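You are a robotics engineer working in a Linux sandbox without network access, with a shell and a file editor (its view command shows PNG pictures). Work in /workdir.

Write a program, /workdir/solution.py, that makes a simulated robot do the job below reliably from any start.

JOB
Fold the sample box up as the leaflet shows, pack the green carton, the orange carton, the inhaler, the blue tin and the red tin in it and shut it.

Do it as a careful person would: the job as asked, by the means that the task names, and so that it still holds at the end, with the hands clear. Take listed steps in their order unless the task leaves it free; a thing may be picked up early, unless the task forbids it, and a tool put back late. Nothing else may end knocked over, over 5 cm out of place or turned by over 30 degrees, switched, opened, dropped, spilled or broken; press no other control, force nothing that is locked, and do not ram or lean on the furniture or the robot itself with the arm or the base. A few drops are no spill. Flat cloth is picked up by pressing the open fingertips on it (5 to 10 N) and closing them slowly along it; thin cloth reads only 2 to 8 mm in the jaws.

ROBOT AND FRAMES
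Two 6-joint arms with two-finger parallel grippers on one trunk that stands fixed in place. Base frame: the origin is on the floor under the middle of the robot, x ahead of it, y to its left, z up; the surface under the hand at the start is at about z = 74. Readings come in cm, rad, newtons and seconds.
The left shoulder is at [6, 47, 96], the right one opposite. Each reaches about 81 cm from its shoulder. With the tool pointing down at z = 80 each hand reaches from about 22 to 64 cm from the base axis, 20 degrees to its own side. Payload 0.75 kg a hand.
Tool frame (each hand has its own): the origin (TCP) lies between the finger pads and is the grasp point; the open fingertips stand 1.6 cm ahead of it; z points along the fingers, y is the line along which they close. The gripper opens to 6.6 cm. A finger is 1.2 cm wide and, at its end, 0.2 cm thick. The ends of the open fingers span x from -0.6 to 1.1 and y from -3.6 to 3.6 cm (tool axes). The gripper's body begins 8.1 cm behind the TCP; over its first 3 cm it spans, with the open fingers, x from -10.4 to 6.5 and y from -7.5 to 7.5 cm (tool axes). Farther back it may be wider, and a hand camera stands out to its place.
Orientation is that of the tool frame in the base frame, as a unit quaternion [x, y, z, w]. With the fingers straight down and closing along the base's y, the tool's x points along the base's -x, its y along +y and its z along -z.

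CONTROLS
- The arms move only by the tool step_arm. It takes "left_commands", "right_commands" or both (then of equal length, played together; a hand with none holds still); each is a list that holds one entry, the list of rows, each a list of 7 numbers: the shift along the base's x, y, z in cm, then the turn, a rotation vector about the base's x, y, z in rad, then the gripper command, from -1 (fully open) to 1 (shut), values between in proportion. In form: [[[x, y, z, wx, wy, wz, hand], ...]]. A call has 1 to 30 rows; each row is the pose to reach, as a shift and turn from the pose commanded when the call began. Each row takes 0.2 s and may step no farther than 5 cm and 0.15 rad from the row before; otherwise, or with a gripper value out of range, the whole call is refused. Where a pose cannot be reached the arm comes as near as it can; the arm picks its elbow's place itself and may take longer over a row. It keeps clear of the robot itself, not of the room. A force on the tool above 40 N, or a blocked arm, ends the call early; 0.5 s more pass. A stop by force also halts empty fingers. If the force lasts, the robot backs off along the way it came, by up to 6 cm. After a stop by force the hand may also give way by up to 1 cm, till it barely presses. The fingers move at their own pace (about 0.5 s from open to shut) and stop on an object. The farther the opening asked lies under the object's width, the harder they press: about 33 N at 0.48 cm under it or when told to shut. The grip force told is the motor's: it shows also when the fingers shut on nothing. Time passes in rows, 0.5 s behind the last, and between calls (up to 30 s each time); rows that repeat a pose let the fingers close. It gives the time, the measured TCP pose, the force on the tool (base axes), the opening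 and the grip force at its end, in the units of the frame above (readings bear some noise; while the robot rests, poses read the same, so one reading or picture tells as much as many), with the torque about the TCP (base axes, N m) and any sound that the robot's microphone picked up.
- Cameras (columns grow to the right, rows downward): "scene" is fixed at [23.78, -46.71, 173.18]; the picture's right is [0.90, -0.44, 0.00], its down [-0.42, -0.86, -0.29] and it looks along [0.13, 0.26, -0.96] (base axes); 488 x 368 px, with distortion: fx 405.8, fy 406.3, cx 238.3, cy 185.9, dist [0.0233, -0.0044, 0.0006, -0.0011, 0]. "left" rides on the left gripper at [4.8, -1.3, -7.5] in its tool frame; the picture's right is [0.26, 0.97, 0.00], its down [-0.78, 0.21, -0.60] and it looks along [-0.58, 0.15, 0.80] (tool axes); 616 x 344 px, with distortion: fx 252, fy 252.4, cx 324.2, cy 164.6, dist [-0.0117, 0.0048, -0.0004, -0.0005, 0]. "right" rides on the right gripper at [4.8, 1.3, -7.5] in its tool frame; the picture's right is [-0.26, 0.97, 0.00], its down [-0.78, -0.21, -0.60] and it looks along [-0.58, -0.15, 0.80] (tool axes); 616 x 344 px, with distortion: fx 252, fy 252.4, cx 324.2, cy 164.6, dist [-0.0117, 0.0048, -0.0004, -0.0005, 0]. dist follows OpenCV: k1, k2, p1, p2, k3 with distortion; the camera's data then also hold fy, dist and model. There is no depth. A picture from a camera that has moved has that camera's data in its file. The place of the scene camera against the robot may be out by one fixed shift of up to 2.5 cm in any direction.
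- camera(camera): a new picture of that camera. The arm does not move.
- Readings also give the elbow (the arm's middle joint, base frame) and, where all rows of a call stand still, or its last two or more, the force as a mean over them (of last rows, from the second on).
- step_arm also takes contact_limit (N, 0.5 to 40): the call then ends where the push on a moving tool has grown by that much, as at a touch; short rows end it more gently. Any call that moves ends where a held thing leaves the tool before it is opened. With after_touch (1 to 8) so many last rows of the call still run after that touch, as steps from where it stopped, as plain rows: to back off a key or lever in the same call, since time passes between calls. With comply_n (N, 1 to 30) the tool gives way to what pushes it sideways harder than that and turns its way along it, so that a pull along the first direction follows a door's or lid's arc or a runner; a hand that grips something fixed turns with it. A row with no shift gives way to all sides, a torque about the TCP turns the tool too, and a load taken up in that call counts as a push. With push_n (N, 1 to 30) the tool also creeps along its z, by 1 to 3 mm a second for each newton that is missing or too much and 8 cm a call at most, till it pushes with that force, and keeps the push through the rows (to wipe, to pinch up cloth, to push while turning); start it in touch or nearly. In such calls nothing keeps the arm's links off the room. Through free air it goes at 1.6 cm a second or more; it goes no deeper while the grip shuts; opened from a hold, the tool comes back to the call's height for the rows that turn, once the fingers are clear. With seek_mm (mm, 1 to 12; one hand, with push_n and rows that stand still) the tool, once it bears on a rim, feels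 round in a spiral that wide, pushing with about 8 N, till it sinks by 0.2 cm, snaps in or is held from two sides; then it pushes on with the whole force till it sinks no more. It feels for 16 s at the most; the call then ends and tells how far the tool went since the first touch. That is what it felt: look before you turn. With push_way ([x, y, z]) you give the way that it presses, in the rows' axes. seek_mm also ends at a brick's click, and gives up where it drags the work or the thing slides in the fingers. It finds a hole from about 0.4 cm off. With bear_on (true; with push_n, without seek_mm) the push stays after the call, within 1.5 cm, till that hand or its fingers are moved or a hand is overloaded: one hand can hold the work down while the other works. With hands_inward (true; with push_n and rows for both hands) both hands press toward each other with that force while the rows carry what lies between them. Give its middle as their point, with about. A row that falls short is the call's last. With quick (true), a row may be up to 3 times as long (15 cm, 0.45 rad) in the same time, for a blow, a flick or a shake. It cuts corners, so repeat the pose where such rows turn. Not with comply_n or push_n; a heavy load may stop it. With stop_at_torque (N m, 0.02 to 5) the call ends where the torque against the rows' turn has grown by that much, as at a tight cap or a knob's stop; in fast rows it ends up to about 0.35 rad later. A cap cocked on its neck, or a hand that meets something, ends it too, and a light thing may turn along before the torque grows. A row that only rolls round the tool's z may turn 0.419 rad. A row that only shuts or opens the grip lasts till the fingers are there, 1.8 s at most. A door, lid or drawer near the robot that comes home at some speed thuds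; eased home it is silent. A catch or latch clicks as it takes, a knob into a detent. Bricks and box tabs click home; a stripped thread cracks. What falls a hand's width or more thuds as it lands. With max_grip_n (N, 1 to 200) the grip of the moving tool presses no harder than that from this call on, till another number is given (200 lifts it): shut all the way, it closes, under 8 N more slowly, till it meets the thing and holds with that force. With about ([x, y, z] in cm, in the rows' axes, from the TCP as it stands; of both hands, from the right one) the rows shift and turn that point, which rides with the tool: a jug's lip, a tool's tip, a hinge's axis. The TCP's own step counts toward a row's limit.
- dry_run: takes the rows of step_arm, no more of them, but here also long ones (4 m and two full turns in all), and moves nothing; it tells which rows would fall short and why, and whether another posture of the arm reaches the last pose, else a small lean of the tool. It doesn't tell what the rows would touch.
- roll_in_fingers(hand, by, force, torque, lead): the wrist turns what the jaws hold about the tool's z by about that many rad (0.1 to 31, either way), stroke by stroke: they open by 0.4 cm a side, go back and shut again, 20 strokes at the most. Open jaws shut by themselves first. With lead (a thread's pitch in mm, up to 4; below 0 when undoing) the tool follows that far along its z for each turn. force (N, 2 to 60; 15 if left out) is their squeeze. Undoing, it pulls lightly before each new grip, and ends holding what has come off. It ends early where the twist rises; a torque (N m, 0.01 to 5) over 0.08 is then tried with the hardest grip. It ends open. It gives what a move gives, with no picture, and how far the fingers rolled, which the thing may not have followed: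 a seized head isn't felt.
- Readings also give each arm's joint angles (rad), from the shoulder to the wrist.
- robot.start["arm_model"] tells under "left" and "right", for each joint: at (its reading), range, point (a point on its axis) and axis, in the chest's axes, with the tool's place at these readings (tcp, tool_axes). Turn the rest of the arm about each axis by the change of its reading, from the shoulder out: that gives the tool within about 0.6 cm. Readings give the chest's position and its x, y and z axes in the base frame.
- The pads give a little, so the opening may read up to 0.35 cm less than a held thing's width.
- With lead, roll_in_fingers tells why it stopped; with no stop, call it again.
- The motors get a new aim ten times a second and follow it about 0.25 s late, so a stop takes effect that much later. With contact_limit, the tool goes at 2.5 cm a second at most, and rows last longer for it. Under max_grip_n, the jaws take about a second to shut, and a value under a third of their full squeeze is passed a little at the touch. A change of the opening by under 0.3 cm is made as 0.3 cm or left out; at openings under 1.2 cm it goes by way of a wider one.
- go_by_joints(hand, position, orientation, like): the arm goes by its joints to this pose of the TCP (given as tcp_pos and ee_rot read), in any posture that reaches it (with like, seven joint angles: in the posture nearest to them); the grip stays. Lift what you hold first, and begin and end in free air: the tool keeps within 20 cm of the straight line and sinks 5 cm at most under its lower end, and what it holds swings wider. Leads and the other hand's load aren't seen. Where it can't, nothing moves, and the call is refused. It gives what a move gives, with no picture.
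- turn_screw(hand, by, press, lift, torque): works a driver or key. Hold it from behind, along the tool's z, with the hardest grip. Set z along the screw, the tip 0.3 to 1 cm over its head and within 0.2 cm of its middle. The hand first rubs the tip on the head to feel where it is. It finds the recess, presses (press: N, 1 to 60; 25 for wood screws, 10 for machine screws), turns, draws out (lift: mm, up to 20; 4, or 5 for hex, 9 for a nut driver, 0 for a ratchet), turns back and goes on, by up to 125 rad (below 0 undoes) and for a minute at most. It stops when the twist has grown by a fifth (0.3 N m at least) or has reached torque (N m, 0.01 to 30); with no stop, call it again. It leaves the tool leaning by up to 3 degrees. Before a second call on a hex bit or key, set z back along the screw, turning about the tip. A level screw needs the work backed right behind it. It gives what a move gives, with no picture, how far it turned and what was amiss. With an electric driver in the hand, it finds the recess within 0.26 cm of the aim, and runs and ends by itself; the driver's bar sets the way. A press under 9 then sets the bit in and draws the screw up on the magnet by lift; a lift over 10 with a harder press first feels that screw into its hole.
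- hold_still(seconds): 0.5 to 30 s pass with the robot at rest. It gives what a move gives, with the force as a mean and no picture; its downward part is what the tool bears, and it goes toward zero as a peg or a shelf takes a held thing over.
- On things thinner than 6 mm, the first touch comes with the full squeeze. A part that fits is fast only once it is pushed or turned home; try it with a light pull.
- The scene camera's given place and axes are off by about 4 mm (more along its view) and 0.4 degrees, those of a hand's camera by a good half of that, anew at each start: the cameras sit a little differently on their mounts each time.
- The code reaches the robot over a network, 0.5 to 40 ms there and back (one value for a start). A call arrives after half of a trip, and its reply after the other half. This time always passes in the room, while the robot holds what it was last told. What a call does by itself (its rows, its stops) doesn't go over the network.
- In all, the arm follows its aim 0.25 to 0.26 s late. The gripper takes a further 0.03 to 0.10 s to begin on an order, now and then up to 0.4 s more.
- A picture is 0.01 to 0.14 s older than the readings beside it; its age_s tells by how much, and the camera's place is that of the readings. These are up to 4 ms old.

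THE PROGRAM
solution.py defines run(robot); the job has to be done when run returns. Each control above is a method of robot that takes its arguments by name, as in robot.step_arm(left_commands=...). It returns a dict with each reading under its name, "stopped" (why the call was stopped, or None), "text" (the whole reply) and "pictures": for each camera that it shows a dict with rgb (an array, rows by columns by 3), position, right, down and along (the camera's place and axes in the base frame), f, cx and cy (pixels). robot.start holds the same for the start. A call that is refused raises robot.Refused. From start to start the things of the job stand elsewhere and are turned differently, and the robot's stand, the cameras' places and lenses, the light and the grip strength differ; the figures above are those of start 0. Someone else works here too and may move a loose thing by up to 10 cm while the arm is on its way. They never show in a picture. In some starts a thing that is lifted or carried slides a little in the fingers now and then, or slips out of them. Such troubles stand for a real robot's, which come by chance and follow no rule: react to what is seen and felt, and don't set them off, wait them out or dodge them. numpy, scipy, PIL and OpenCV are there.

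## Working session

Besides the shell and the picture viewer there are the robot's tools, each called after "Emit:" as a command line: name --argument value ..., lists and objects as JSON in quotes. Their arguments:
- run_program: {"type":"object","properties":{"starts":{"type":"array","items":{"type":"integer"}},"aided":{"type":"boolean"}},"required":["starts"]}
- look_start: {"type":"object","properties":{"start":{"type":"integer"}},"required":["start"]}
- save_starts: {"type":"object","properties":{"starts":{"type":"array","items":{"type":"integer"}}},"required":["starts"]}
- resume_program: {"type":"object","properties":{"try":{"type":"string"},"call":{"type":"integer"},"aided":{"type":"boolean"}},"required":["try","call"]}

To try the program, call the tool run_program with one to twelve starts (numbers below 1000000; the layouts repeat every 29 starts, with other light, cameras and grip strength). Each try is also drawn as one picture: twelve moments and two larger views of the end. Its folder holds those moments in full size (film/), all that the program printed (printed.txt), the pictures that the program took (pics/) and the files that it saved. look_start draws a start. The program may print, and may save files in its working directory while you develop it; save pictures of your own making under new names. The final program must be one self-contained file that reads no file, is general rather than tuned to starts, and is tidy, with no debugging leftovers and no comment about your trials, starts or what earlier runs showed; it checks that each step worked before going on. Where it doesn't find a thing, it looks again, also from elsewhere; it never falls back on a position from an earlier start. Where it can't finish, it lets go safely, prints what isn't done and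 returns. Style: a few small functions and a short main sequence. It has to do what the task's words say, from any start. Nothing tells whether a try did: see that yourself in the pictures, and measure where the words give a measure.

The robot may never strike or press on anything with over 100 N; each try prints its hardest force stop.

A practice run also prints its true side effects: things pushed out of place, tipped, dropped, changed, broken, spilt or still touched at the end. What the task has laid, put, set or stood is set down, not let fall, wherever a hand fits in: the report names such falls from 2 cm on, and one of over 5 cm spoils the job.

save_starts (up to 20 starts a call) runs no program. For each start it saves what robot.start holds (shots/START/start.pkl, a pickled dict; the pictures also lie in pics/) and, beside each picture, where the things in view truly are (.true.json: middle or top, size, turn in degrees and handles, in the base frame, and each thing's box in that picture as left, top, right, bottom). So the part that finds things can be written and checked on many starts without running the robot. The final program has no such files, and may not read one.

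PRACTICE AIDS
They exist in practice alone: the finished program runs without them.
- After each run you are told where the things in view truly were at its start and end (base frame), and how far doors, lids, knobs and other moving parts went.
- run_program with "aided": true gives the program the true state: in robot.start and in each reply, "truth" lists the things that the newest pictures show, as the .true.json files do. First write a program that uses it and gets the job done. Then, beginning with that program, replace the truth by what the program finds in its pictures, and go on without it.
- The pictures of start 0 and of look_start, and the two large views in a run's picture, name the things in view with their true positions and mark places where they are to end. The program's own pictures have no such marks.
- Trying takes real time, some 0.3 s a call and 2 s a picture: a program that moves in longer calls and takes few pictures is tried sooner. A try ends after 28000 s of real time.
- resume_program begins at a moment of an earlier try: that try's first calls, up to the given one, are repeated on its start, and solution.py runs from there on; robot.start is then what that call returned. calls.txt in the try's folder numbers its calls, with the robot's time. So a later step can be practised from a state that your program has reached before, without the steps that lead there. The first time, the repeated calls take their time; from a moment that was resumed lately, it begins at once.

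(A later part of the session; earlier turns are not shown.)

View /workdir/m.png

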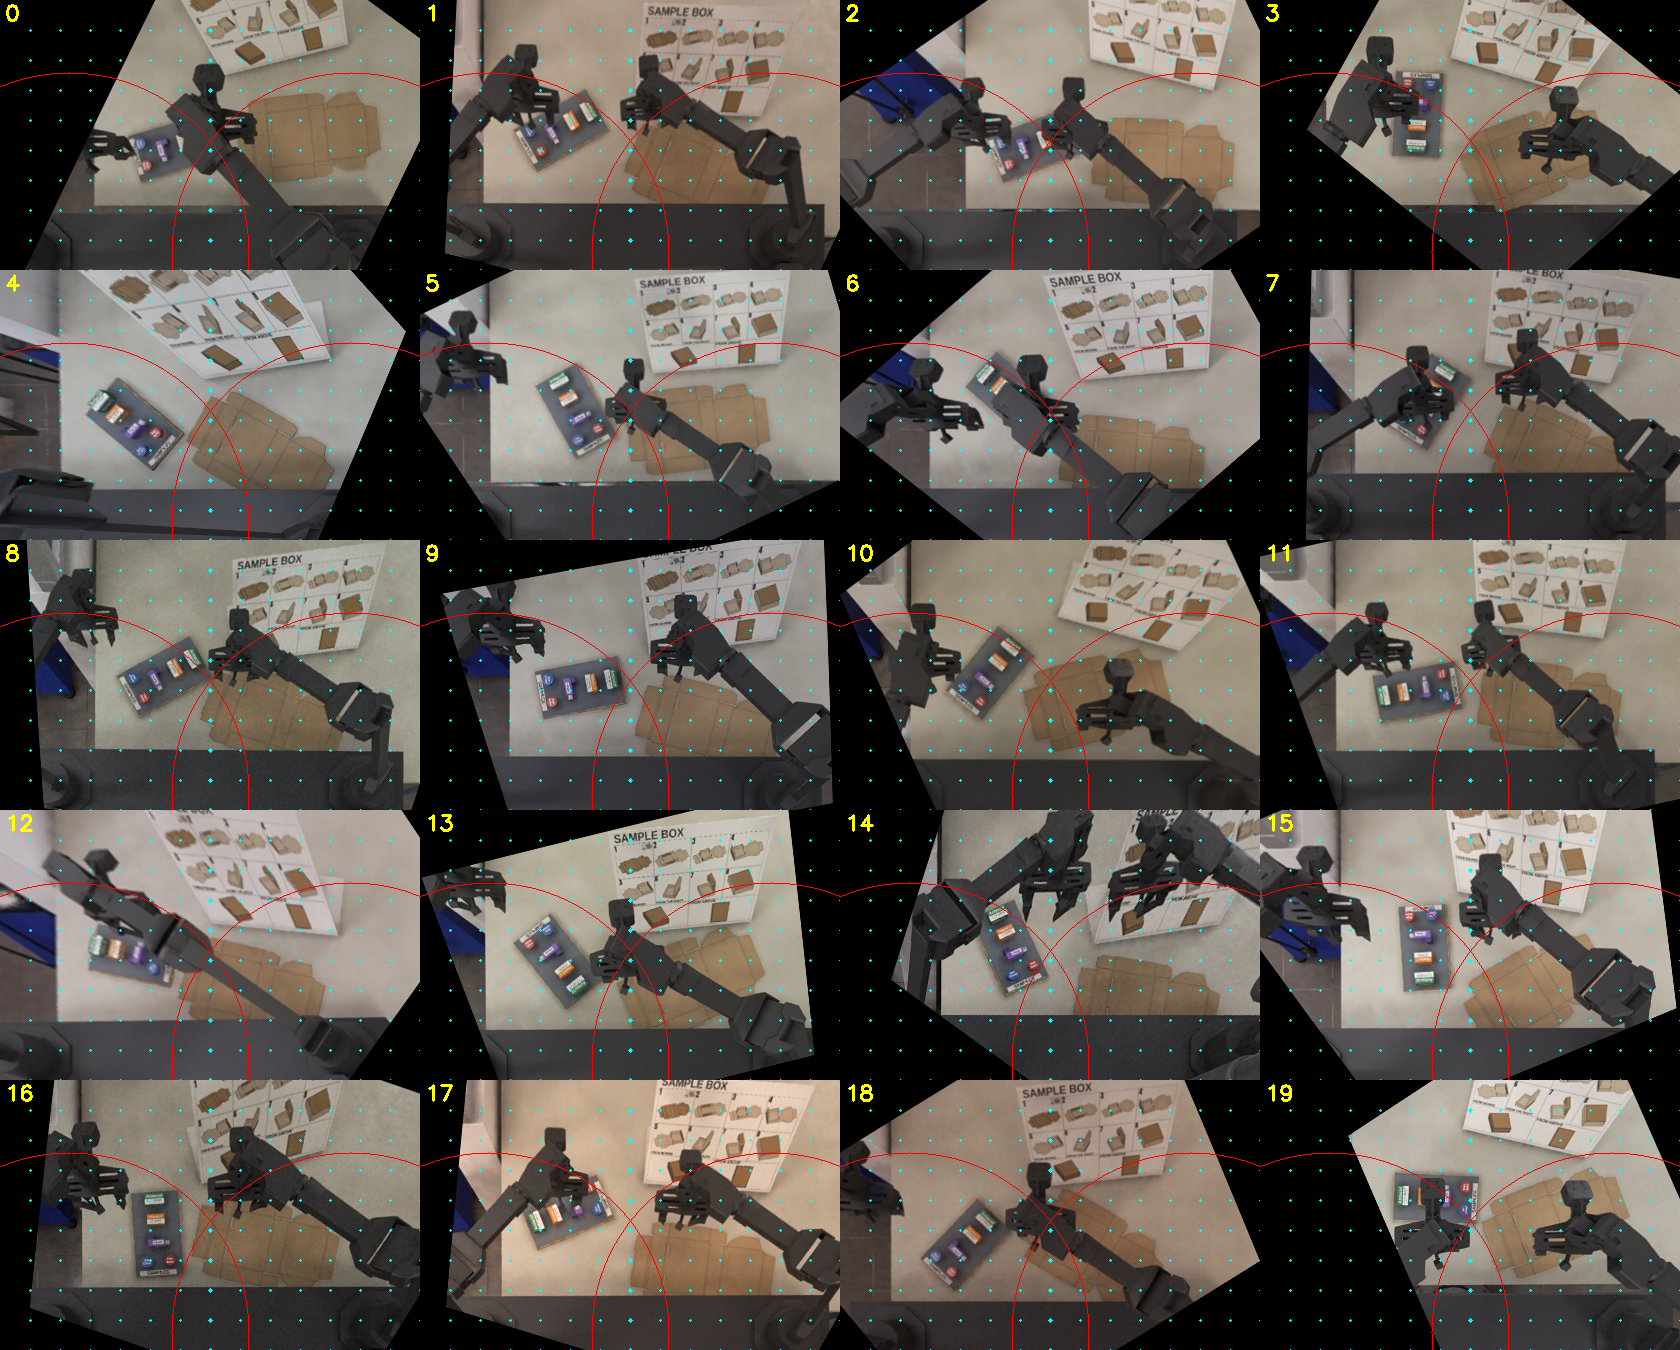

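```bash
cd /workdir; cat > dev/kin.py <<'E'
import numpy as np
from scipy.spatial.transform import Rotation as Rot
X,Y,Z=np.eye(3)
def rot(v): return Rot.from_rotvec(np.asarray(v,float)).as_matrix()
def rotvec(R): return Rot.from_matrix(R).as_rotvec()
def pose(R=np.eye(3),p=(0,0,0)):
    T=np.eye(4); T[:3,:3]=R; T[:3,3]=p; return T
inv=np.linalg.inv
LIMITS=np.array([[-3.05,3.05],[-1.81,1.22],[0.035,3.1],[-3.05,3.05],[-1.83,2.19],[-3.05,3.05]])
def fk(sign,q,frames=False):
    """sign: +1 right, -1 left"""
    T=pose(p=(6,-47*sign,96)); F=[]
    for axis,a,link in zip((Z*sign,Y,Y,Z*sign,Y,Z*sign),q,((0,0,0),(6,0,30),(0,0,30),(0,0,0),(0,0,0),(0,0,19.97))):
        F.append((T[:3,3].copy(),T[:3,:3]@axis))
        T=T@pose(rot(axis*a))@pose(p=link)
    return (T,F) if frames else T
def ik(sign,T):
    w=T[:3,3]-19.97*T[:3,2]-(6,-47*sign,96)
    d=np.linalg.norm(w); a=np.hypot(6,30); o=np.arctan2(6,30)
    c=(d*d-a*a-900)/(60*a)
    if c>1: return None
    e=np.arccos(c)
    s=np.arctan2(np.hypot(w[0],w[1]),w[2])-np.arctan2(30*np.sin(e),a+30*np.cos(e))
    q0=np.arctan2(w[1],w[0]); q1=s-o; q2=e+o
    M=(rot(Z*q0)@rot(Y*(q1+q2))).T@T[:3,:3]
    r1,p,r2=Rot.from_matrix(M).as_euler('ZYZ')
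    return np.array([q0*sign,q1,q2,r1*sign,p,r2*sign])
def q6(r,side): return np.delete(np.array(r[side+'_joint angles']),2)
def Tread(r,side): return pose(Rot.from_quat(r[side+'_ee_rot']).as_matrix(),r[side+'_tcp_pos'])
if __name__=='__main__':
    import pickle
    np.set_printoptions(precision=3,suppress=True)
    L=pickle.load(open('runs/006_start29/L.pkl','rb'))
    for r,c in L[:12]:
        for side,sg in (('right',1),('left',-1)):
            q=q6(r,side); T=fk(sg,q); Tr=Tread(r,side)
            print(side,q,T[:3,3]-Tr[:3,3],rotvec(T[:3,:3]@Tr[:3,:3].T),ik(sg,Tr)-q)
    for i in (0,4,7):
        s=pickle.load(open(f'shots/{i}/start.pkl','rb'))
        for side in ('left','right'):
            p=s['pictures'][side]; C=pose(np.array([p['right'],p['down'],p['along']]).T,p['position'])
            M=inv(Tread(s,side))@C
            print(side,M[:3,3],rotvec(M[:3,:3]),p['f'],p['cx'],p['cy'])
E
python3 dev/kin.py
```

```text
right [0.433 0.506 1.086 0.279 2.08  0.511] [ 0.046 -0.006  0.015] [ 0.002 -0.001 -0.   ] [ 0.001 -0.     0.001 -0.001  0.001  0.001]
left [1.059 0.314 1.107 0.002 1.742 1.054] [-0.003 -0.004 -0.008] [-0.     0.002 -0.001] [ 0.001 -0.001  0.001 -0.002 -0.001  0.002]
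right [0.148 0.372 1.325 0.113 2.051 0.18 ] [ 0.022 -0.    -0.006] [ 0.     0.002 -0.001] [ 0.    -0.002  0.002 -0.001 -0.002 -0.001]
left [1.059 0.314 1.105 0.002 1.742 1.054] [ 0.012 -0.021  0.04 ] [-0.002  0.001 -0.001] [ 0.001 -0.     0.002 -0.002 -0.     0.002]
right [0.632 0.833 0.915 0.354 1.88  0.66 ] [-0.026  0.002 -0.071] [-0.002  0.002  0.003] [-0.001 -0.003  0.003  0.001 -0.003  0.001]
left [1.059 0.316 1.105 0.002 1.742 1.054] [ 0.013 -0.04  -0.068] [-0.     0.002 -0.001] [ 0.001 -0.002  0.001 -0.002  0.001  0.002]
right [0.433 0.62  1.337 0.25  1.752 0.419] [ 0.048 -0.002 -0.045] [ 0.     0.002 -0.   ] [ 0.001 -0.004  0.004 -0.001 -0.002  0.   ]
left [1.059 0.316 1.105 0.002 1.742 1.054] [ 0.013 -0.03  -0.068] [ 0.002  0.002 -0.001] [ 0.    -0.003  0.002 -0.001 -0.002  0.002]
right [0.187 0.562 1.435 0.119 1.745 0.182] [0.063 0.072 0.005] [ 0.002 -0.002 -0.001] [-0.001 -0.001  0.002 -0.002  0.001 -0.001]
left [1.059 0.316 1.103 0.002 1.742 1.054] [ 0.028 -0.057 -0.02 ] [-0.     0.001 -0.001] [ 0.    -0.003  0.004 -0.001 -0.001  0.002]
right [-0.065  0.552  1.438 -0.021  1.761 -0.054] [ 0.06  -0.042 -0.004] [ 0.001 -0.002  0.002] [ 0.001 -0.001  0.002  0.     0.     0.003]
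left [1.059 0.316 1.103 0.002 1.742 1.054] [ 0.028 -0.057 -0.02 ] [-0.     0.001 -0.001] [ 0.    -0.003  0.004 -0.001 -0.001  0.002]
right [-0.065  0.552  1.433 -0.023  1.766 -0.054] [ 0.028 -0.075  0.004] [ 0.001  0.    -0.   ] [ 0.002 -0.001  0.002  0.    -0.001  0.002]
left [1.059 0.316 1.103 0.002 1.742 1.054] [ 0.028 -0.047 -0.02 ] [-0.     0.001 -0.001] [ 0.001 -0.003  0.003 -0.001 -0.001  0.002]
right [-0.065  0.552  1.433 -0.023  1.766 -0.054] [ 0.008 -0.065 -0.006] [ 0.001  0.    -0.   ] [ 0.002 -0.001  0.001  0.    -0.001  0.002]
left [1.059 0.316 1.103 0.002 1.742 1.054] [ 0.028 -0.047 -0.02 ] [-0.     0.001 -0.001] [ 0.001 -0.003  0.003 -0.001 -0.001  0.002]
right [ 0.428 -0.23   1.847  0.009  1.529  0.421] [0.033 0.021 0.023] [-0.002 -0.     0.001] [-0.001 -0.002  0.002  0.002 -0.001 -0.001]
left [1.059 0.316 1.103 0.002 1.742 1.054] [ 0.038 -0.047 -0.03 ] [-0.     0.001 -0.001] [ 0.001 -0.003  0.003 -0.001 -0.001  0.002]
right [ 0.428 -0.23   1.848  0.007  1.529  0.422] [0.04  0.016 0.003] [-0.002 -0.     0.002] [-0.001 -0.002  0.002  0.002 -0.001  0.   ]
left [0.993 0.883 0.278 0.175 2.075 1.068] [ 0.033 -0.023 -0.034] [-0.     0.001 -0.   ] [ 0.001 -0.01   0.019 -0.002 -0.009 -0.001]
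right [ 0.428 -0.23   1.848  0.007  1.529  0.422] [0.05  0.026 0.013] [-0.002 -0.     0.002] [-0.001 -0.002  0.003  0.002 -0.001  0.   ]
left [0.993 0.908 0.246 0.182 2.1   1.075] [ 0.025 -0.022 -0.059] [-0.001  0.002 -0.001] [ 0.001 -0.01   0.017 -0.003 -0.008 -0.   ]
right [ 0.428 -0.232  1.85   0.007  1.529  0.422] [0.014 0.001 0.021] [-0.002 -0.    -0.   ] [-0.001 -0.001  0.001  0.002 -0.001 -0.001]
left [ 0.654 -0.091  1.801  0.117  1.599  0.649] [ 0.004 -0.048  0.003] [ 0.     0.004 -0.001] [ 0.    -0.003  0.003 -0.002 -0.003  0.   ]
left [ 4.691 -1.183 -7.551] [-0.543 -0.418  1.264] 252.0 324.2 164.6
right [ 4.77   1.204 -7.465] [-0.447 -0.582  1.76 ] 252.0 324.2 164.6
left [ 4.765 -1.339 -7.533] [-0.544 -0.417  1.265] 252.0 324.2 164.6
right [ 4.809  1.335 -7.461] [-0.447 -0.582  1.759] 252.0 324.2 164.6
left [ 4.705 -1.198 -7.533] [-0.542 -0.421  1.262] 252.0 324.2 164.6
right [ 4.76   1.164 -7.458] [-0.446 -0.583  1.759] 252.0 324.2 164.6
```

```bash
cd /workdir; cat > dev/arm0.py <<'E'
import numpy as np, pickle
from kin import *
LOG=[]
class Arm:
    def __init__(s, robot, side):
        s.robot, s.side = robot, side; s.sign=1 if side=='right' else -1
        s.r=robot.start; s.cmd=Tread(s.r,side); s.g=1-2*s.r[side+'_gripper_width']/6.6; s.g=float(np.clip(s.g,-1,1))
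    @property
    def T(s): return Tread(s.r,s.side)
    def path(s,Ts,gs=None,step=3.,turn=0.12,**kw):
        rows=[];A=s.cmd;g0=s.g
        for i,B in enumerate(Ts):
            g=g0 if gs is None else gs[i]
            d=B[:3,3]-A[:3,3]; w=rotvec(B[:3,:3]@A[:3,:3].T)
            n=int(np.ceil(max(np.linalg.norm(d)/step,np.linalg.norm(w)/turn,1)))
            for k in range(1,n+1): rows.append((pose(rot(w*k/n)@A[:3,:3],A[:3,3]+d*k/n),g0+(g-g0)*k/n))
            A=B;g0=g
        for i in range(0,len(rows),30):
            part=rows[i:i+30]
            cm=[[*(T[:3,3]-s.cmd[:3,3]),*rotvec(T[:3,:3]@s.cmd[:3,:3].T),g] for T,g in part]
            s.r=s.robot.step_arm(**{s.side+'_commands':[cm]},**kw)
            s.cmd,s.g=part[-1]
            LOG.append(('move',s.side,s.cmd,s.r))
            if s.r['stopped'] or np.linalg.norm(s.T[:3,3]-s.cmd[:3,3])>3:
                print('STOP',s.side,s.r['stopped'],s.cmd[:3,3].round(1),s.T[:3,3],[l for l in s.r['text'].split('\n') if not l.startswith(('left_','right_','chest','t:'))]); s.cmd=s.T; break
        return s.r
    def go(s,T,g=None,**kw): return s.path([T],None if g is None else [g],**kw)
    def snap(s):
        c=s.robot.camera(camera=s.side); LOG.append(('pic',s.side,s.cmd,s.r,c)); return c
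    def ok(s,T,m=0.08):
        q=ik(s.sign,T)
        return q is not None and q[2]>0.4 and np.all(q>LIMITS[:,0]+m) and np.all(q<LIMITS[:,1]-m) and abs(q[3])<1.8 and q[4]>0.3
DOWN=np.diag([-1.,1,-1])
def save(): pickle.dump(LOG,open('LOG.pkl','wb'))
E
cat > solution.py <<'E'
import sys; sys.path.insert(0,'/workdir/dev')
from arm0 import *
def run(robot):
    rng=np.random.default_rng(1)
    box=[t for t in robot.start['truth'] if t['name']=='sample box'][0]; c=np.array(box['centre'])
    R=Arm(robot,'right'); L=Arm(robot,'left')
    L.go(pose(DOWN,(32,32,105)),-1)
    for a,N in ((R,22),(L,14)):
        n=0
        for it in range(20000):
            if n>=N: break
            tilt=rng.uniform(-0.6,0.6,2) if a is R else rng.uniform(-0.9,0.9,2)
            Rm=rot([*tilt,0])@rot(Z*rng.uniform(-1.7,1.7))@DOWN
            look=Rm@np.array([-0.42,-0.15*a.sign,0.9])
            if look[2]>-0.6: continue
            aim=c+[*rng.uniform(-6,6,2),0]+(Y*5 if a is L else 0)
            cam=aim-look*rng.uniform(17,28)
            p=cam-Rm@np.array([4.8,1.3*a.sign,-7.5])
            T=pose(Rm,p)
            wr=p-20*Rm[:,2]
            if p[2]<80 or p[0]<26 or p[0]>42 or wr[0]>45 or wr[0]<22 or not a.ok(T): continue
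            w=rotvec(Rm@a.cmd[:3,:3].T)
            if np.linalg.norm(w)>1.3 and n: continue
            if not all(a.ok(pose(rot(w*f)@a.cmd[:3,:3],a.cmd[:3,3]*(1-f)+p*f)) for f in (0.25,0.5,0.75)): continue
            a.go(T,-1); a.snap(); n+=1
        if a is R:
            R.go(pose(DOWN,(32,-45,100)))
    LOG.append(('scene',robot.camera(camera='scene')))
    save()
E
```

```text
(no output)
```

Emit:
run_program --starts '[3,32,10]' --aided true

```text
start 3: the program ran to its end; ended at 83 s after 75 calls; force stops 0; side effects: none; picture: runs/007_start3/film.png
truly, at the start (base frame, cm): sample box middle [34.4, -15.5, 74.1], turned -159.0 degrees; green carton middle [39.2, 18.5, 75.8], turned 87.0 degrees; sample box inside top [34.5, -15.7, 74.3], turned -159.0 degrees; orange carton middle [45.8, 18.2, 75.8], turned 87.0 degrees; inhaler middle [52.7, 18.3, 75.8], turned 87.0 degrees; blue tin middle [59.2, 13.8, 75.8], turned 87.0 degrees; red tin middle [59.6, 21.2, 75.8], turned 87.0 degrees; sample box front wall middle [31.0, -6.5, 74.1], turned to -0.0 degrees (shut 90.0, open 0.0); sample box wall top middle [30.0, -3.9, 74.1], turned to -0.0 degrees (shut 90.0, open 0.0); sample box inner wall middle [29.1, -1.4, 74.1], turned to 0.0 degrees (shut 90.0, open 0.0); sample box right side middle [23.5, -19.6, 74.1], turned to 0.0 degrees (shut 90.0, open 0.0); sample box left side middle [45.3, -11.4, 74.1], turned to 0.0 degrees (shut 90.0, open 0.0); sample box right front ear middle [20.1, -10.5, 74.1], turned to -0.0 degrees (shut 90.0, open 0.0); sample box left front ear middle [41.8, -2.3, 74.1], turned to -0.0 degrees (shut 90.0, open 0.0); sample box back wall middle [37.8, -24.6, 74.1], turned to -0.0 degrees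 (shut 90.0, open 0.0); sample box right back ear middle [26.9, -28.6, 74.1], turned to 0.0 degrees (shut 90.0, open 0.0)
truly, at the end (base frame, cm): sample box middle [34.4, -15.5, 74.1], turned -159.0 degrees; green carton middle [39.2, 18.5, 75.8], turned 87.0 degrees; sample box inside top [34.5, -15.7, 74.3], turned -159.0 degrees; orange carton middle [45.8, 18.2, 75.8], turned 87.0 degrees; inhaler middle [52.7, 18.3, 75.8], turned 87.0 degrees; blue tin middle [59.2, 13.8, 75.8], turned 87.0 degrees; red tin middle [59.6, 21.2, 75.8], turned 87.0 degrees; sample box wall top middle [30.0, -3.9, 74.1], turned to -0.0 degrees (shut 90.0, open 0.0); sample box front wall middle [31.0, -6.5, 74.1], turned to -0.0 degrees (shut 90.0, open 0.0); sample box inner wall middle [29.1, -1.4, 74.1], turned to 0.0 degrees (shut 90.0, open 0.0); sample box left front ear middle [41.8, -2.3, 74.1], turned to -0.0 degrees (shut 90.0, open 0.0); sample box left side middle [45.3, -11.4, 74.1], turned to 0.0 degrees (shut 90.0, open 0.0); sample box right front ear middle [20.1, -10.5, 74.1], turned to -0.0 degrees (shut 90.0, open 0.0); sample box right side middle [23.5, -19.6, 74.1], turned to 0.0 degrees (shut 90.0, open 0.0); sample box back wall middle [37.8, -24.6, 74.1], turned to -0.0 degrees (shut 90.0, open 0.0); sample box left back ear middle [48.6, -20.4, 74.1], turned to 0.0 degrees (shut 90.0, open 0.0)
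truly, parts that move: sample box front wall turns from 90 (shut) to 0 (open) degrees: -0 at the start, -0 to -0 on the way, -0 at the end; sample box wall top turns from 90 (shut) to 0 (open) degrees: -0 at the start, -0 to -0 on the way, -0 at the end; sample box inner wall turns from 90 (shut) to 0 (open) degrees: 0 at the start, 0 to 0 on the way, 0 at the end; sample box right side turns from 90 (shut) to 0 (open) degrees: 0 at the start, 0 to 0 on the way, 0 at the end; sample box left side turns from 90 (shut) to 0 (open) degrees: 0 at the start, 0 to 0 on the way, 0 at the end; sample box right front ear turns from 90 (shut) to 0 (open) degrees: -0 at the start, -0 to -0 on the way, -0 at the end; sample box left front ear turns from 90 (shut) to 0 (open) degrees: -0 at the start, -0 to -0 on the way, -0 at the end; sample box back wall turns from 90 (shut) to 0 (open) degrees: -0 at the start, -0 to -0 on the way, -0 at the end

start 32: the program ran to its end; ended at 81 s after 75 calls; force stops 0; side effects: none; picture: runs/007_start32/film.png
truly, at the start (base frame, cm): sample box middle [34.4, -15.5, 74.1], turned -159.0 degrees; green carton middle [39.2, 18.5, 75.8], turned 87.0 degrees; sample box inside top [34.5, -15.7, 74.3], turned -159.0 degrees; orange carton middle [45.8, 18.2, 75.8], turned 87.0 degrees; inhaler middle [52.7, 18.3, 75.8], turned 87.0 degrees; blue tin middle [59.2, 13.8, 75.8], turned 87.0 degrees; red tin middle [59.6, 21.2, 75.8], turned 87.0 degrees; sample box front wall middle [31.0, -6.5, 74.1], turned to -0.0 degrees (shut 90.0, open 0.0); sample box wall top middle [30.0, -3.9, 74.1], turned to -0.0 degrees (shut 90.0, open 0.0); sample box inner wall middle [29.1, -1.4, 74.1], turned to 0.0 degrees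 (shut 90.0, open 0.0); sample box left front ear middle [41.8, -2.3, 74.1], turned to -0.0 degrees (shut 90.0, open 0.0); sample board middle [50.0, 18.0, 74.4], turned 87.0 degrees; sample box left side middle [45.3, -11.4, 74.1], turned to 0.0 degrees (shut 90.0, open 0.0); sample box right front ear middle [20.1, -10.5, 74.1], turned to -0.0 degrees (shut 90.0, open 0.0); sample box right side middle [23.5, -19.6, 74.1], turned to 0.0 degrees (shut 90.0, open 0.0); sample box back wall middle [37.8, -24.6, 74.1], turned to -0.0 degrees (shut 90.0, open 0.0)
truly, at the end (base frame, cm): sample box middle [34.4, -15.5, 74.1], turned -159.0 degrees; green carton middle [39.2, 18.5, 75.8], turned 87.0 degrees; sample box inside top [34.5, -15.7, 74.3], turned -159.0 degrees; orange carton middle [45.8, 18.2, 75.8], turned 87.0 degrees; inhaler middle [52.7, 18.3, 75.8], turned 87.0 degrees; blue tin middle [59.2, 13.8, 75.8], turned 87.0 degrees; red tin middle [59.6, 21.2, 75.8], turned 87.0 degrees; sample box wall top middle [30.0, -3.9, 74.1], turned to -0.0 degrees (shut 90.0, open 0.0); sample box front wall middle [31.0, -6.5, 74.1], turned to -0.0 degrees (shut 90.0, open 0.0); sample box inner wall middle [29.1, -1.4, 74.1], turned to 0.0 degrees (shut 90.0, open 0.0); sample box left front ear middle [41.8, -2.3, 74.1], turned to -0.0 degrees (shut 90.0, open 0.0); sample box left side middle [45.3, -11.4, 74.1], turned to 0.0 degrees (shut 90.0, open 0.0); sample box right front ear middle [20.1, -10.5, 74.1], turned to -0.0 degrees (shut 90.0, open 0.0); sample box right side middle [23.5, -19.6, 74.1], turned to 0.0 degrees (shut 90.0, open 0.0); sample box back wall middle [37.8, -24.6, 74.1], turned to -0.0 degrees (shut 90.0, open 0.0); sample box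 left back ear middle [48.6, -20.4, 74.1], turned to 0.0 degrees (shut 90.0, open 0.0)
truly, parts that move: sample box front wall turns from 90 (shut) to 0 (open) degrees: -0 at the start, -0 to -0 on the way, -0 at the end; sample box wall top turns from 90 (shut) to 0 (open) degrees: -0 at the start, -0 to -0 on the way, -0 at the end; sample box inner wall turns from 90 (shut) to 0 (open) degrees: 0 at the start, 0 to 0 on the way, 0 at the end; sample box left front ear turns from 90 (shut) to 0 (open) degrees: -0 at the start, -0 to -0 on the way, -0 at the end; sample box left side turns from 90 (shut) to 0 (open) degrees: 0 at the start, 0 to 0 on the way, 0 at the end; sample box right front ear turns from 90 (shut) to 0 (open) degrees: -0 at the start, -0 to -0 on the way, -0 at the end; sample box right side turns from 90 (shut) to 0 (open) degrees: 0 at the start, 0 to 0 on the way, 0 at the end; sample box back wall turns from 90 (shut) to 0 (open) degrees: -0 at the start, -0 to -0 on the way, -0 at the end

start 10: the program ran to its end; ended at 81 s after 75 calls; force stops 0; side effects: none; picture: runs/007_start10/film.png
truly, at the start (base frame, cm): sample box middle [36.2, -8.1, 74.1], turned -165.0 degrees; green carton middle [54.3, 15.2, 75.8], turned -129.0 degrees; sample box inside top [36.3, -8.2, 74.3], turned -165.0 degrees; orange carton middle [49.2, 19.4, 75.8], turned -129.0 degrees; inhaler middle [43.7, 23.4, 75.8], turned -129.0 degrees; blue tin middle [41.1, 30.9, 75.8], turned -129.0 degrees; red tin middle [36.4, 25.2, 75.8], turned -129.0 degrees; sample box right front ear middle [22.5, -1.6, 74.1], turned to -0.0 degrees (shut 90.0, open 0.0); sample box front wall middle [33.8, 1.3, 74.1], turned to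 -0.0 degrees (shut 90.0, open 0.0); sample box wall top middle [33.1, 4.0, 74.1], turned to -0.0 degrees (shut 90.0, open 0.0); sample box right side middle [25.0, -11.0, 74.1], turned to 0.0 degrees (shut 90.0, open 0.0); sample box inner wall middle [32.4, 6.6, 74.1], turned to 0.0 degrees (shut 90.0, open 0.0); sample box left front ear middle [45.0, 4.3, 74.1], turned to -0.0 degrees (shut 90.0, open 0.0); sample board middle [46.0, 22.1, 74.4], turned -129.0 degrees; sample box right back ear middle [27.4, -20.3, 74.1], turned to 0.0 degrees (shut 90.0, open 0.0); sample box back wall middle [38.7, -17.4, 74.1], turned to -0.0 degrees (shut 90.0, open 0.0)
truly, at the end (base frame, cm): sample box middle [36.2, -8.1, 74.1], turned -165.0 degrees; green carton middle [54.3, 15.2, 75.8], turned -129.0 degrees; sample box inside top [36.3, -8.2, 74.3], turned -165.0 degrees; orange carton middle [49.2, 19.4, 75.8], turned -129.0 degrees; inhaler middle [43.7, 23.4, 75.8], turned -129.0 degrees; blue tin middle [41.1, 30.9, 75.8], turned -129.0 degrees; red tin middle [36.4, 25.2, 75.8], turned -129.0 degrees; sample box front wall middle [33.8, 1.3, 74.1], turned to -0.0 degrees (shut 90.0, open 0.0); sample box right side middle [25.0, -11.0, 74.1], turned to 0.0 degrees (shut 90.0, open 0.0); sample box wall top middle [33.1, 4.0, 74.1], turned to -0.0 degrees (shut 90.0, open 0.0); sample box right front ear middle [22.5, -1.6, 74.1], turned to -0.0 degrees (shut 90.0, open 0.0); sample box inner wall middle [32.4, 6.6, 74.1], turned to 0.0 degrees (shut 90.0, open 0.0); sample box back wall middle [38.7, -17.4, 74.1], turned to -0.0 degrees (shut 90.0, open 0.0); sample box left side middle [47.5, -5.1, 74.1], turned to 0.0 degrees (shut 90.0, open 0.0); sample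 box left front ear middle [45.0, 4.3, 74.1], turned to -0.0 degrees (shut 90.0, open 0.0); sample box right back ear middle [27.4, -20.3, 74.1], turned to 0.0 degrees (shut 90.0, open 0.0)
truly, parts that move: sample box right front ear turns from 90 (shut) to 0 (open) degrees: -0 at the start, -0 to -0 on the way, -0 at the end; sample box front wall turns from 90 (shut) to 0 (open) degrees: -0 at the start, -0 to -0 on the way, -0 at the end; sample box wall top turns from 90 (shut) to 0 (open) degrees: -0 at the start, -0 to -0 on the way, -0 at the end; sample box right side turns from 90 (shut) to 0 (open) degrees: 0 at the start, 0 to 0 on the way, 0 at the end; sample box inner wall turns from 90 (shut) to 0 (open) degrees: 0 at the start, 0 to 0 on the way, 0 at the end; sample box left front ear turns from 90 (shut) to 0 (open) degrees: -0 at the start, -0 to -0 on the way, -0 at the end; sample box right back ear turns from 90 (shut) to 0 (open) degrees: 0 at the start, 0 to 0 on the way, 0 at the end; sample box back wall turns from 90 (shut) to 0 (open) degrees: -0 at the start, -0 to -0 on the way, -0 at the end
```

```bash
cd /workdir; cat > dev/track.py <<'E'
import cv2, numpy as np
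from kin import *
TH=0.3
G=dict(bu=9.15,bv=7.15,su=14.1,sv=6.83,ei=9.45,eo=13.85,ef=12.7,eb=12.3,ec=2.0,ed=0.9,fu=9.3,f1=12.06,f2=12.74,iu=8.85,iu2=8.55,f3=17.3,
       b1=12.04,lu=8.7,l1=25.44,wo=12.9,w0=12.3,w1=17.,w2=23.,w3=24.7,wm=10.4,wn=13.9,wm2=11.8,wn2=15.4,pu=8.2,pu2=7.0,p1=29.6,sl0=3.3,sl1=6.8,slv=6.5,tab=17.55)
def make(G):
    g=type('g',(),G)
    def sym(*pts): return list(pts)+[(-u,v) for u,v in pts[::-1]]
    P={'base':(None,(0,0),X,sym((g.bu,-g.bv),(g.bu,g.bv))),
       'front':('base',(0,g.bv),X,sym((g.fu,g.bv),(g.fu,g.f1))),
       'top':('front',(0,g.f1),X,sym((g.iu,g.f1),(g.iu,g.f2))),
       'inner':('top',(0,g.f2),X,sym((g.iu,g.f2),(g.iu2,g.f3))),
       'back':('base',(0,-g.bv),-X,sym((g.fu,-g.b1),(g.fu,-g.bv))),
       'lid':('back',(0,-g.b1),-X,sym((g.lu,-g.l1),(g.lu,-g.b1))),
       'flap':('lid',(0,-g.l1),-X,sym((g.pu2,-g.p1),(g.pu,-g.l1)))}
    for s,n in ((1,'far'),(-1,'near')):
        m=lambda *pts:[(s*u,v) for u,v in pts][::s]
        P[n+' side']=('base',(s*g.bu,0),-s*Y,m((g.bu,-g.sv),(g.su,-g.sv),(g.su,g.sv),(g.bu,g.sv)))
        P[n+' front ear']=(n+' side',(0,g.sv),X,m((g.ei,g.sv),(g.eo,g.sv),(g.eo,g.ef-g.ec),(g.eo-g.ed,g.ef),(g.ei,g.ef)))
        P[n+' back ear']=(n+' side',(0,-g.sv),-X,m((g.ei,-g.eb),(g.eo-g.ed,-g.eb),(g.eo,-g.eb+g.ec),(g.eo,-g.sv),(g.ei,-g.sv)))
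        P[n+' wing']=('lid',(s*g.lu,0),-s*Y,m((g.lu,-g.w3),(g.wo,-g.w2),(g.wo,-g.w1),(g.wm2,-g.wn2),(g.wm,-g.wn),(g.lu,-g.w0)))
    return P
class Model:
    def __init__(s,G=G,step=0.6,counts=None):
        s.P=make(G); s.names=list(s.P); s.planes=[]; S=[]; s.counts=[]
        s.anc=np.zeros((len(s.P),len(s.P)))
        for k,(n,(par,piv,ax,poly)) in enumerate(s.P.items()):
            if par: s.anc[k]=s.anc[s.names.index(par)]; s.anc[k,k]=1
            A=np.c_[np.array(poly,float),np.zeros(len(poly))]; D=np.roll(A,-1,0)-A; Ln=np.linalg.norm(D,axis=1); D=D/Ln[:,None]; N=np.cross(D,Z)
            s.planes.append((np.r_[N,[Z,-Z]],np.r_[(N*A).sum(1),TH/2,TH/2]))
            for a,d,l,nn in zip(A,D,Ln,N):
                m=max(1,int(l/step)) if counts is None else counts[len(s.counts)]; s.counts.append(m)
                hinge=par is not None and abs(d@ax)>0.99 and abs((a-[*piv,0])@nn)<0.01
                for f in (np.arange(m)+0.5)/m:
                    for up in (1,-1): S.append([k,*(a+d*l*f+Z*up*TH/2),*d,*nn,up,1 if hinge and up>0 else 0])
        for sg in (1,-1):
            for f in np.linspace(0.15,0.85,5): S.append([0,sg*(G['sl0']*(1-f)+G['sl1']*f),G['slv'],TH/2-0.1,*X,*Y,1,2])
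        S=np.array(S); s.k=S[:,0].astype(int); s.p,s.d,s.n,s.up,s.kind=S[:,1:4],S[:,4:7],S[:,7:10],S[:,10],S[:,11]
    def frames(s,ang):
        F=[]
        for (par,piv,ax,_),a in zip(s.P.values(),ang):
            c=np.array([*piv,0.]); R=rot(ax*a)
            F.append(pose(p=Z*TH/2) if par is None else F[s.names.index(par)]@pose(R,c-R@c))
        return np.array(F)
    def cast(s,F,eye,rays):
        t=np.full(len(rays),np.inf)
        for T,(N,o) in zip(F,s.planes):
            Nw=N@T[:3,:3].T; num=o-Nw@(eye-T[:3,3]); den=rays@Nw.T; den[np.abs(den)<1e-9]=1e-9; q=num/den
            a=np.where(den<0,q,0).max(1); b=np.where(den>0,q,np.inf).min(1)
            t=np.where(a<b,np.minimum(t,a),t)
        return t
def pixels(pic,q):
    x=q[...,0]/q[...,2]; y=q[...,1]/q[...,2]; k1,k2,p1,p2,_=pic['dist']; r=np.minimum(x*x+y*y,4); d=1+k1*r+k2*r*r
    return np.stack([pic['f']*(x*d+2*p1*x*y+p2*(r+2*x*x))+pic['cx'],pic['fy']*(y*d+p1*(r+2*y*y)+2*p2*x*y)+pic['cy']],-1)
def campose(pic):
    u,_,v=np.linalg.svd(np.array([pic['right'],pic['down'],pic['along']]).T); return pose(u@v,pic['position'])
def prep(pic):
    im=cv2.GaussianBlur(pic['rgb'].astype(np.float32),(0,0),0.8)+6
    ch=np.log(im[...,0]/im[...,2]); lum=np.log(im.mean(2))
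    dark=((im.max(2)<85)&(ch<0.3))|(im.max(2)<40)
    dark=cv2.morphologyEx(dark.astype(np.uint8),cv2.MORPH_OPEN,np.ones((5,5),np.uint8))
    dark=cv2.dilate(dark,np.ones((7,7),np.uint8))
    return np.dstack([ch,lum,dark.astype(np.float32)])
def features(M,pic,C,ang):
    """C camera in the box frame. Returns sample index, pixel, image normal, type (0 outline,1 inner step,2 dark line)."""
    F=M.frames(ang); R=F[M.k,:3,:3]; mv=lambda v:np.einsum('nij,nj->ni',R,v)
    P=mv(M.p)+F[M.k,:3,3]; eye=C[:3,3]; view=P-eye
    a=(R[:,:,2]*view).sum(1)*M.up; b=(mv(M.n)*view).sum(1)
    line=((M.kind==1)&(np.abs(ang[M.k])<0.15)|(M.kind==2))&(a<0)
    q=view@C[:3,:3]; px=pixels(pic,q); h,w=pic['rgb'].shape[:2]
    i=np.flatnonzero((line|(a*b<0)&(M.kind<2))&(q[:,2]>2)&(px[:,0]>4)&(px[:,0]<w-5)&(px[:,1]>4)&(px[:,1]<h-5))
    dist=np.linalg.norm(view[i],axis=1)
    keep=M.cast(F,eye,view[i]/dist[:,None])>dist-np.where(M.kind[i]==2,0.35,0.05); i=i[keep]; dist=dist[keep]
    out=np.cross(mv(M.d)[i],view[i]); ln=np.linalg.norm(out,axis=1); out/=ln[:,None]
    out*=np.sign(((mv(M.n)[i]+R[i,:,2]*M.up[i,None])*out).sum(1))[:,None]
    nrm=pixels(pic,(view[i]+0.05*out)@C[:3,:3])-px[i]; tan=pixels(pic,(view[i]+0.05*mv(M.d)[i])@C[:3,:3])-px[i]
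    n2=np.c_[-tan[:,1],tan[:,0]]; n2/=np.linalg.norm(n2,axis=1)[:,None]; n2*=np.sign((n2*nrm).sum(1))[:,None]
    ray=view[i]/dist[:,None]
    t1=M.cast(F,eye,ray+out*1.0/pic['f']); t2=M.cast(F,eye,ray+out*(3/pic['f']+0.4/dist[:,None]))
    typ=np.where(line[i],2,np.where(np.isinf(t1)&np.isinf(t2),0,np.where((t1>dist+0.8)&(t2>dist+0.8)&np.isfinite(t1),1,-1)))
    k=(typ>=0)&(ln/dist>0.25)
    return i[k],P[i[k]],px[i[k]],n2[k],typ[k],F
def match(img,px,n,typ,reach,scale):
    s=np.arange(-reach-4,reach+4.01,0.5); t=np.c_[-n[:,1],n[:,0]]; prof=0
    for o in (-1.5,0,1.5):
        m=(px[:,None]+n[:,None]*s[None,:,None]+t[:,None]*o).astype(np.float32)
        prof=prof+cv2.remap(img,m[...,0],m[...,1],cv2.INTER_LINEAR,borderValue=(0,0,9))/3
    ch,lum,dark=prof[...,0],prof[...,1],prof[...,2]
    sh=lambda a,k:a[:,8+k:a.shape[1]-8+k]
    e0=(sh(ch,-3)+sh(ch,-2)-sh(ch,2)-sh(ch,3))/2/0.10
    e1=np.abs(sh(lum,-2)-sh(lum,2))/0.06
    e2=(np.minimum(sh(lum,-7),sh(lum,7))+(sh(lum,-7)+sh(lum,7))/2-2*sh(lum,0))/2/0.035
    e=np.where(typ[:,None]==0,e0,np.where(typ[:,None]==1,e1,e2)); s=s[8:-8]
    bad=(sh(dark,0)+sh(dark,-3)+sh(dark,3))>0.01
    peak=np.zeros_like(bad); peak[:,1:-1]=(e[:,1:-1]>=e[:,:-2])&(e[:,1:-1]>e[:,2:])
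    sc=np.where(peak&~bad&(e>1),np.minimum(e,3)*np.exp(-0.5*(s/reach*1.3)**2),0)
    j=sc.argmax(1).clip(1,len(s)-2); r=np.arange(len(j)); a,b,c=e[r,j-1],e[r,j],e[r,j+1]
    off=s[j]+0.25*np.clip((a-c)/np.minimum(a-2*b+c,-1e-6),-1,1)
    seen=~bad[:,len(s)//2]
    return off,(sc[r,j]>0)&seen,seen
def jac(M,pic,C,F,i,P,n):
    """d(pixel along n)/d(camera twist in camera frame: rot, shift), d/d(angles)"""
    q=(P-C[:3,3])@C[:3,:3]
    g=pic['f']/q[:,2:]*np.c_[n,-(n*q[:,:2]).sum(1)/q[:,2]]
    Jc=np.c_[np.cross(g,q),-g]
    gw=g@C[:3,:3].T
    ax=np.array([T[:3,:3]@v[2] for T,v in zip(F,M.P.values())]); pv=np.array([T[:3,:3]@[*v[1],0]+T[:3,3] for T,v in zip(F,M.P.values())])
    Ja=np.einsum('nkj,nj->nk',np.cross(ax[None],P[:,None]-pv[None]),gw)*M.anc[M.k[i]]
    return Jc,Ja,gw
def fit(M,pic,C0,ang0=None,sa=None,sr=0.05,sp=1.5,reaches=(22,22,14,14,8,8,4,4,3,3)):
    img=prep(pic); na=len(M.P); ang0=np.zeros(na) if ang0 is None else ang0; sa=np.full(na,1e-4) if sa is None else sa
    x=np.zeros(6+na); W=np.diag(1/np.r_[[sr]*3,[sp]*3,sa]**2)
    for reach in reaches:
        C=C0@pose(rot(x[:3]),x[3:6]); ang=ang0+x[6:]
        i,P,px,n,typ,F=features(M,pic,C,ang)
        if len(i)<5: return None
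        off,ok,seen=match(img,px,n,typ,reach,1)
        if reach>10: ok&=typ==0
        Jc,Ja,gw=jac(M,pic,C,F,i,P,n); J=np.c_[Jc,Ja]; dx=np.zeros_like(x)
        for it in range(5):
            r=off-J@dx; sg=max(0.7,reach/(2+it)); w=ok/(1+(r/sg)**2)**2/(4*sg*sg)
            H=J.T@(J*w[:,None]); dx=np.linalg.solve(H+W,J.T@(w*off)-W@x)
        x+=dx
    r=off-J@dx
    return dict(C=C0@pose(rot(x[:3]),x[3:6]),ang=ang0+x[6:],H=H,i=i,px=px,n=n,typ=typ,r=r,off=off,ok=ok,seen=seen,J=J,gw=gw,w=w,F=F,good=(ok&(np.abs(r)<1.5)).sum()/max(seen.sum(),1))
def draw(pic,f,sc=1):
    im=cv2.resize(np.ascontiguousarray(pic['rgb'][:,:,::-1]),None,fx=sc,fy=sc,interpolation=cv2.INTER_CUBIC)
    if f is None: return im
    for p,t,ok,r,s in zip(f['px'],f['typ'],f['ok'],f['r'],f['seen']):
        if s: cv2.circle(im,tuple(((p+0.5)*sc-0.5).round().astype(int)),1,((0,255,0),(255,255,0),(0,255,255))[t] if ok and abs(r)<1.5 else (0,0,255),-1)
    return im
def boxT(t): return pose(rot(Z*np.radians(t['yaw']-180)),(*t['centre'][:2],74))
def grid(ims,n):
    ims=list(ims); h=max(i.shape[0] for i in ims); w=max(i.shape[1] for i in ims)
    ims=[cv2.copyMakeBorder(i,0,h-i.shape[0],0,w-i.shape[1],0) for i in ims]
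    while len(ims)%n: ims.append(ims[0]*0)
    return np.vstack([np.hstack(ims[i:i+n]) for i in range(0,len(ims),n)])
E
cat > dev/t1.py <<'E'
from track import *
import pickle,time
np.set_printoptions(precision=2,suppress=True,linewidth=160)
M=Model(); D=[]
for run in ('007_start3','007_start32','007_start10'):
    LOG=pickle.load(open(f'/workdir/runs/{run}/LOG.pkl','rb')); ims=[]
    B=boxT([t for t in LOG[-1][1]['truth'] if t['name']=='sample box'][0])
    for e in LOG:
        if e[0]!='pic': continue
        _,side,cmd,r,c=e; pic=c['pictures'][side]; C0=inv(B)@campose(pic); t=time.time()
        f=fit(M,pic,C0); D.append((run,side,cmd,r,pic,B,f['C'],f['good']))
        ims.append(draw(pic,f))
    print(run,np.array([d[-1] for d in D[-36:]]),time.time()-t)
    if run=='007_start3': cv2.imwrite('/workdir/m.png',grid(ims[::4],3))
pickle.dump(D,open('/workdir/dev/D.pkl','wb'))
E
cd dev; python3 t1.py
```

```text
007_start3 [0.8  0.63 0.78 0.57 0.58 0.84 0.54 0.53 0.63 0.54 0.71 0.81 0.59 0.76 0.56 0.62 0.79 0.74 0.55 0.67 0.83 0.72 0.76 0.7  0.89 0.78 0.81 0.71 0.77 0.7  0.61
 0.45 0.71 0.75 0.59 0.65] 0.15708231925964355
007_start32 [0.86 0.66 0.76 0.57 0.61 0.83 0.56 0.59 0.64 0.58 0.69 0.86 0.61 0.76 0.58 0.67 0.82 0.74 0.55 0.68 0.83 0.7  0.78 0.69 0.89 0.76 0.83 0.75 0.83 0.78 0.65
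 0.54 0.73 0.81 0.61 0.77] 0.12668061256408691
007_start10 [0.77 0.72 0.72 0.83 0.78 0.61 0.54 0.63 0.72 0.81 0.58 0.72 0.75 0.8  0.8  0.58 0.75 0.73 0.81 0.57 0.63 0.84 0.64 0.72 0.7  0.81 0.85 0.72 0.78 0.71 0.78
 0.77 0.58 0.6  0.45 0.7 ] 0.09371590614318848
```

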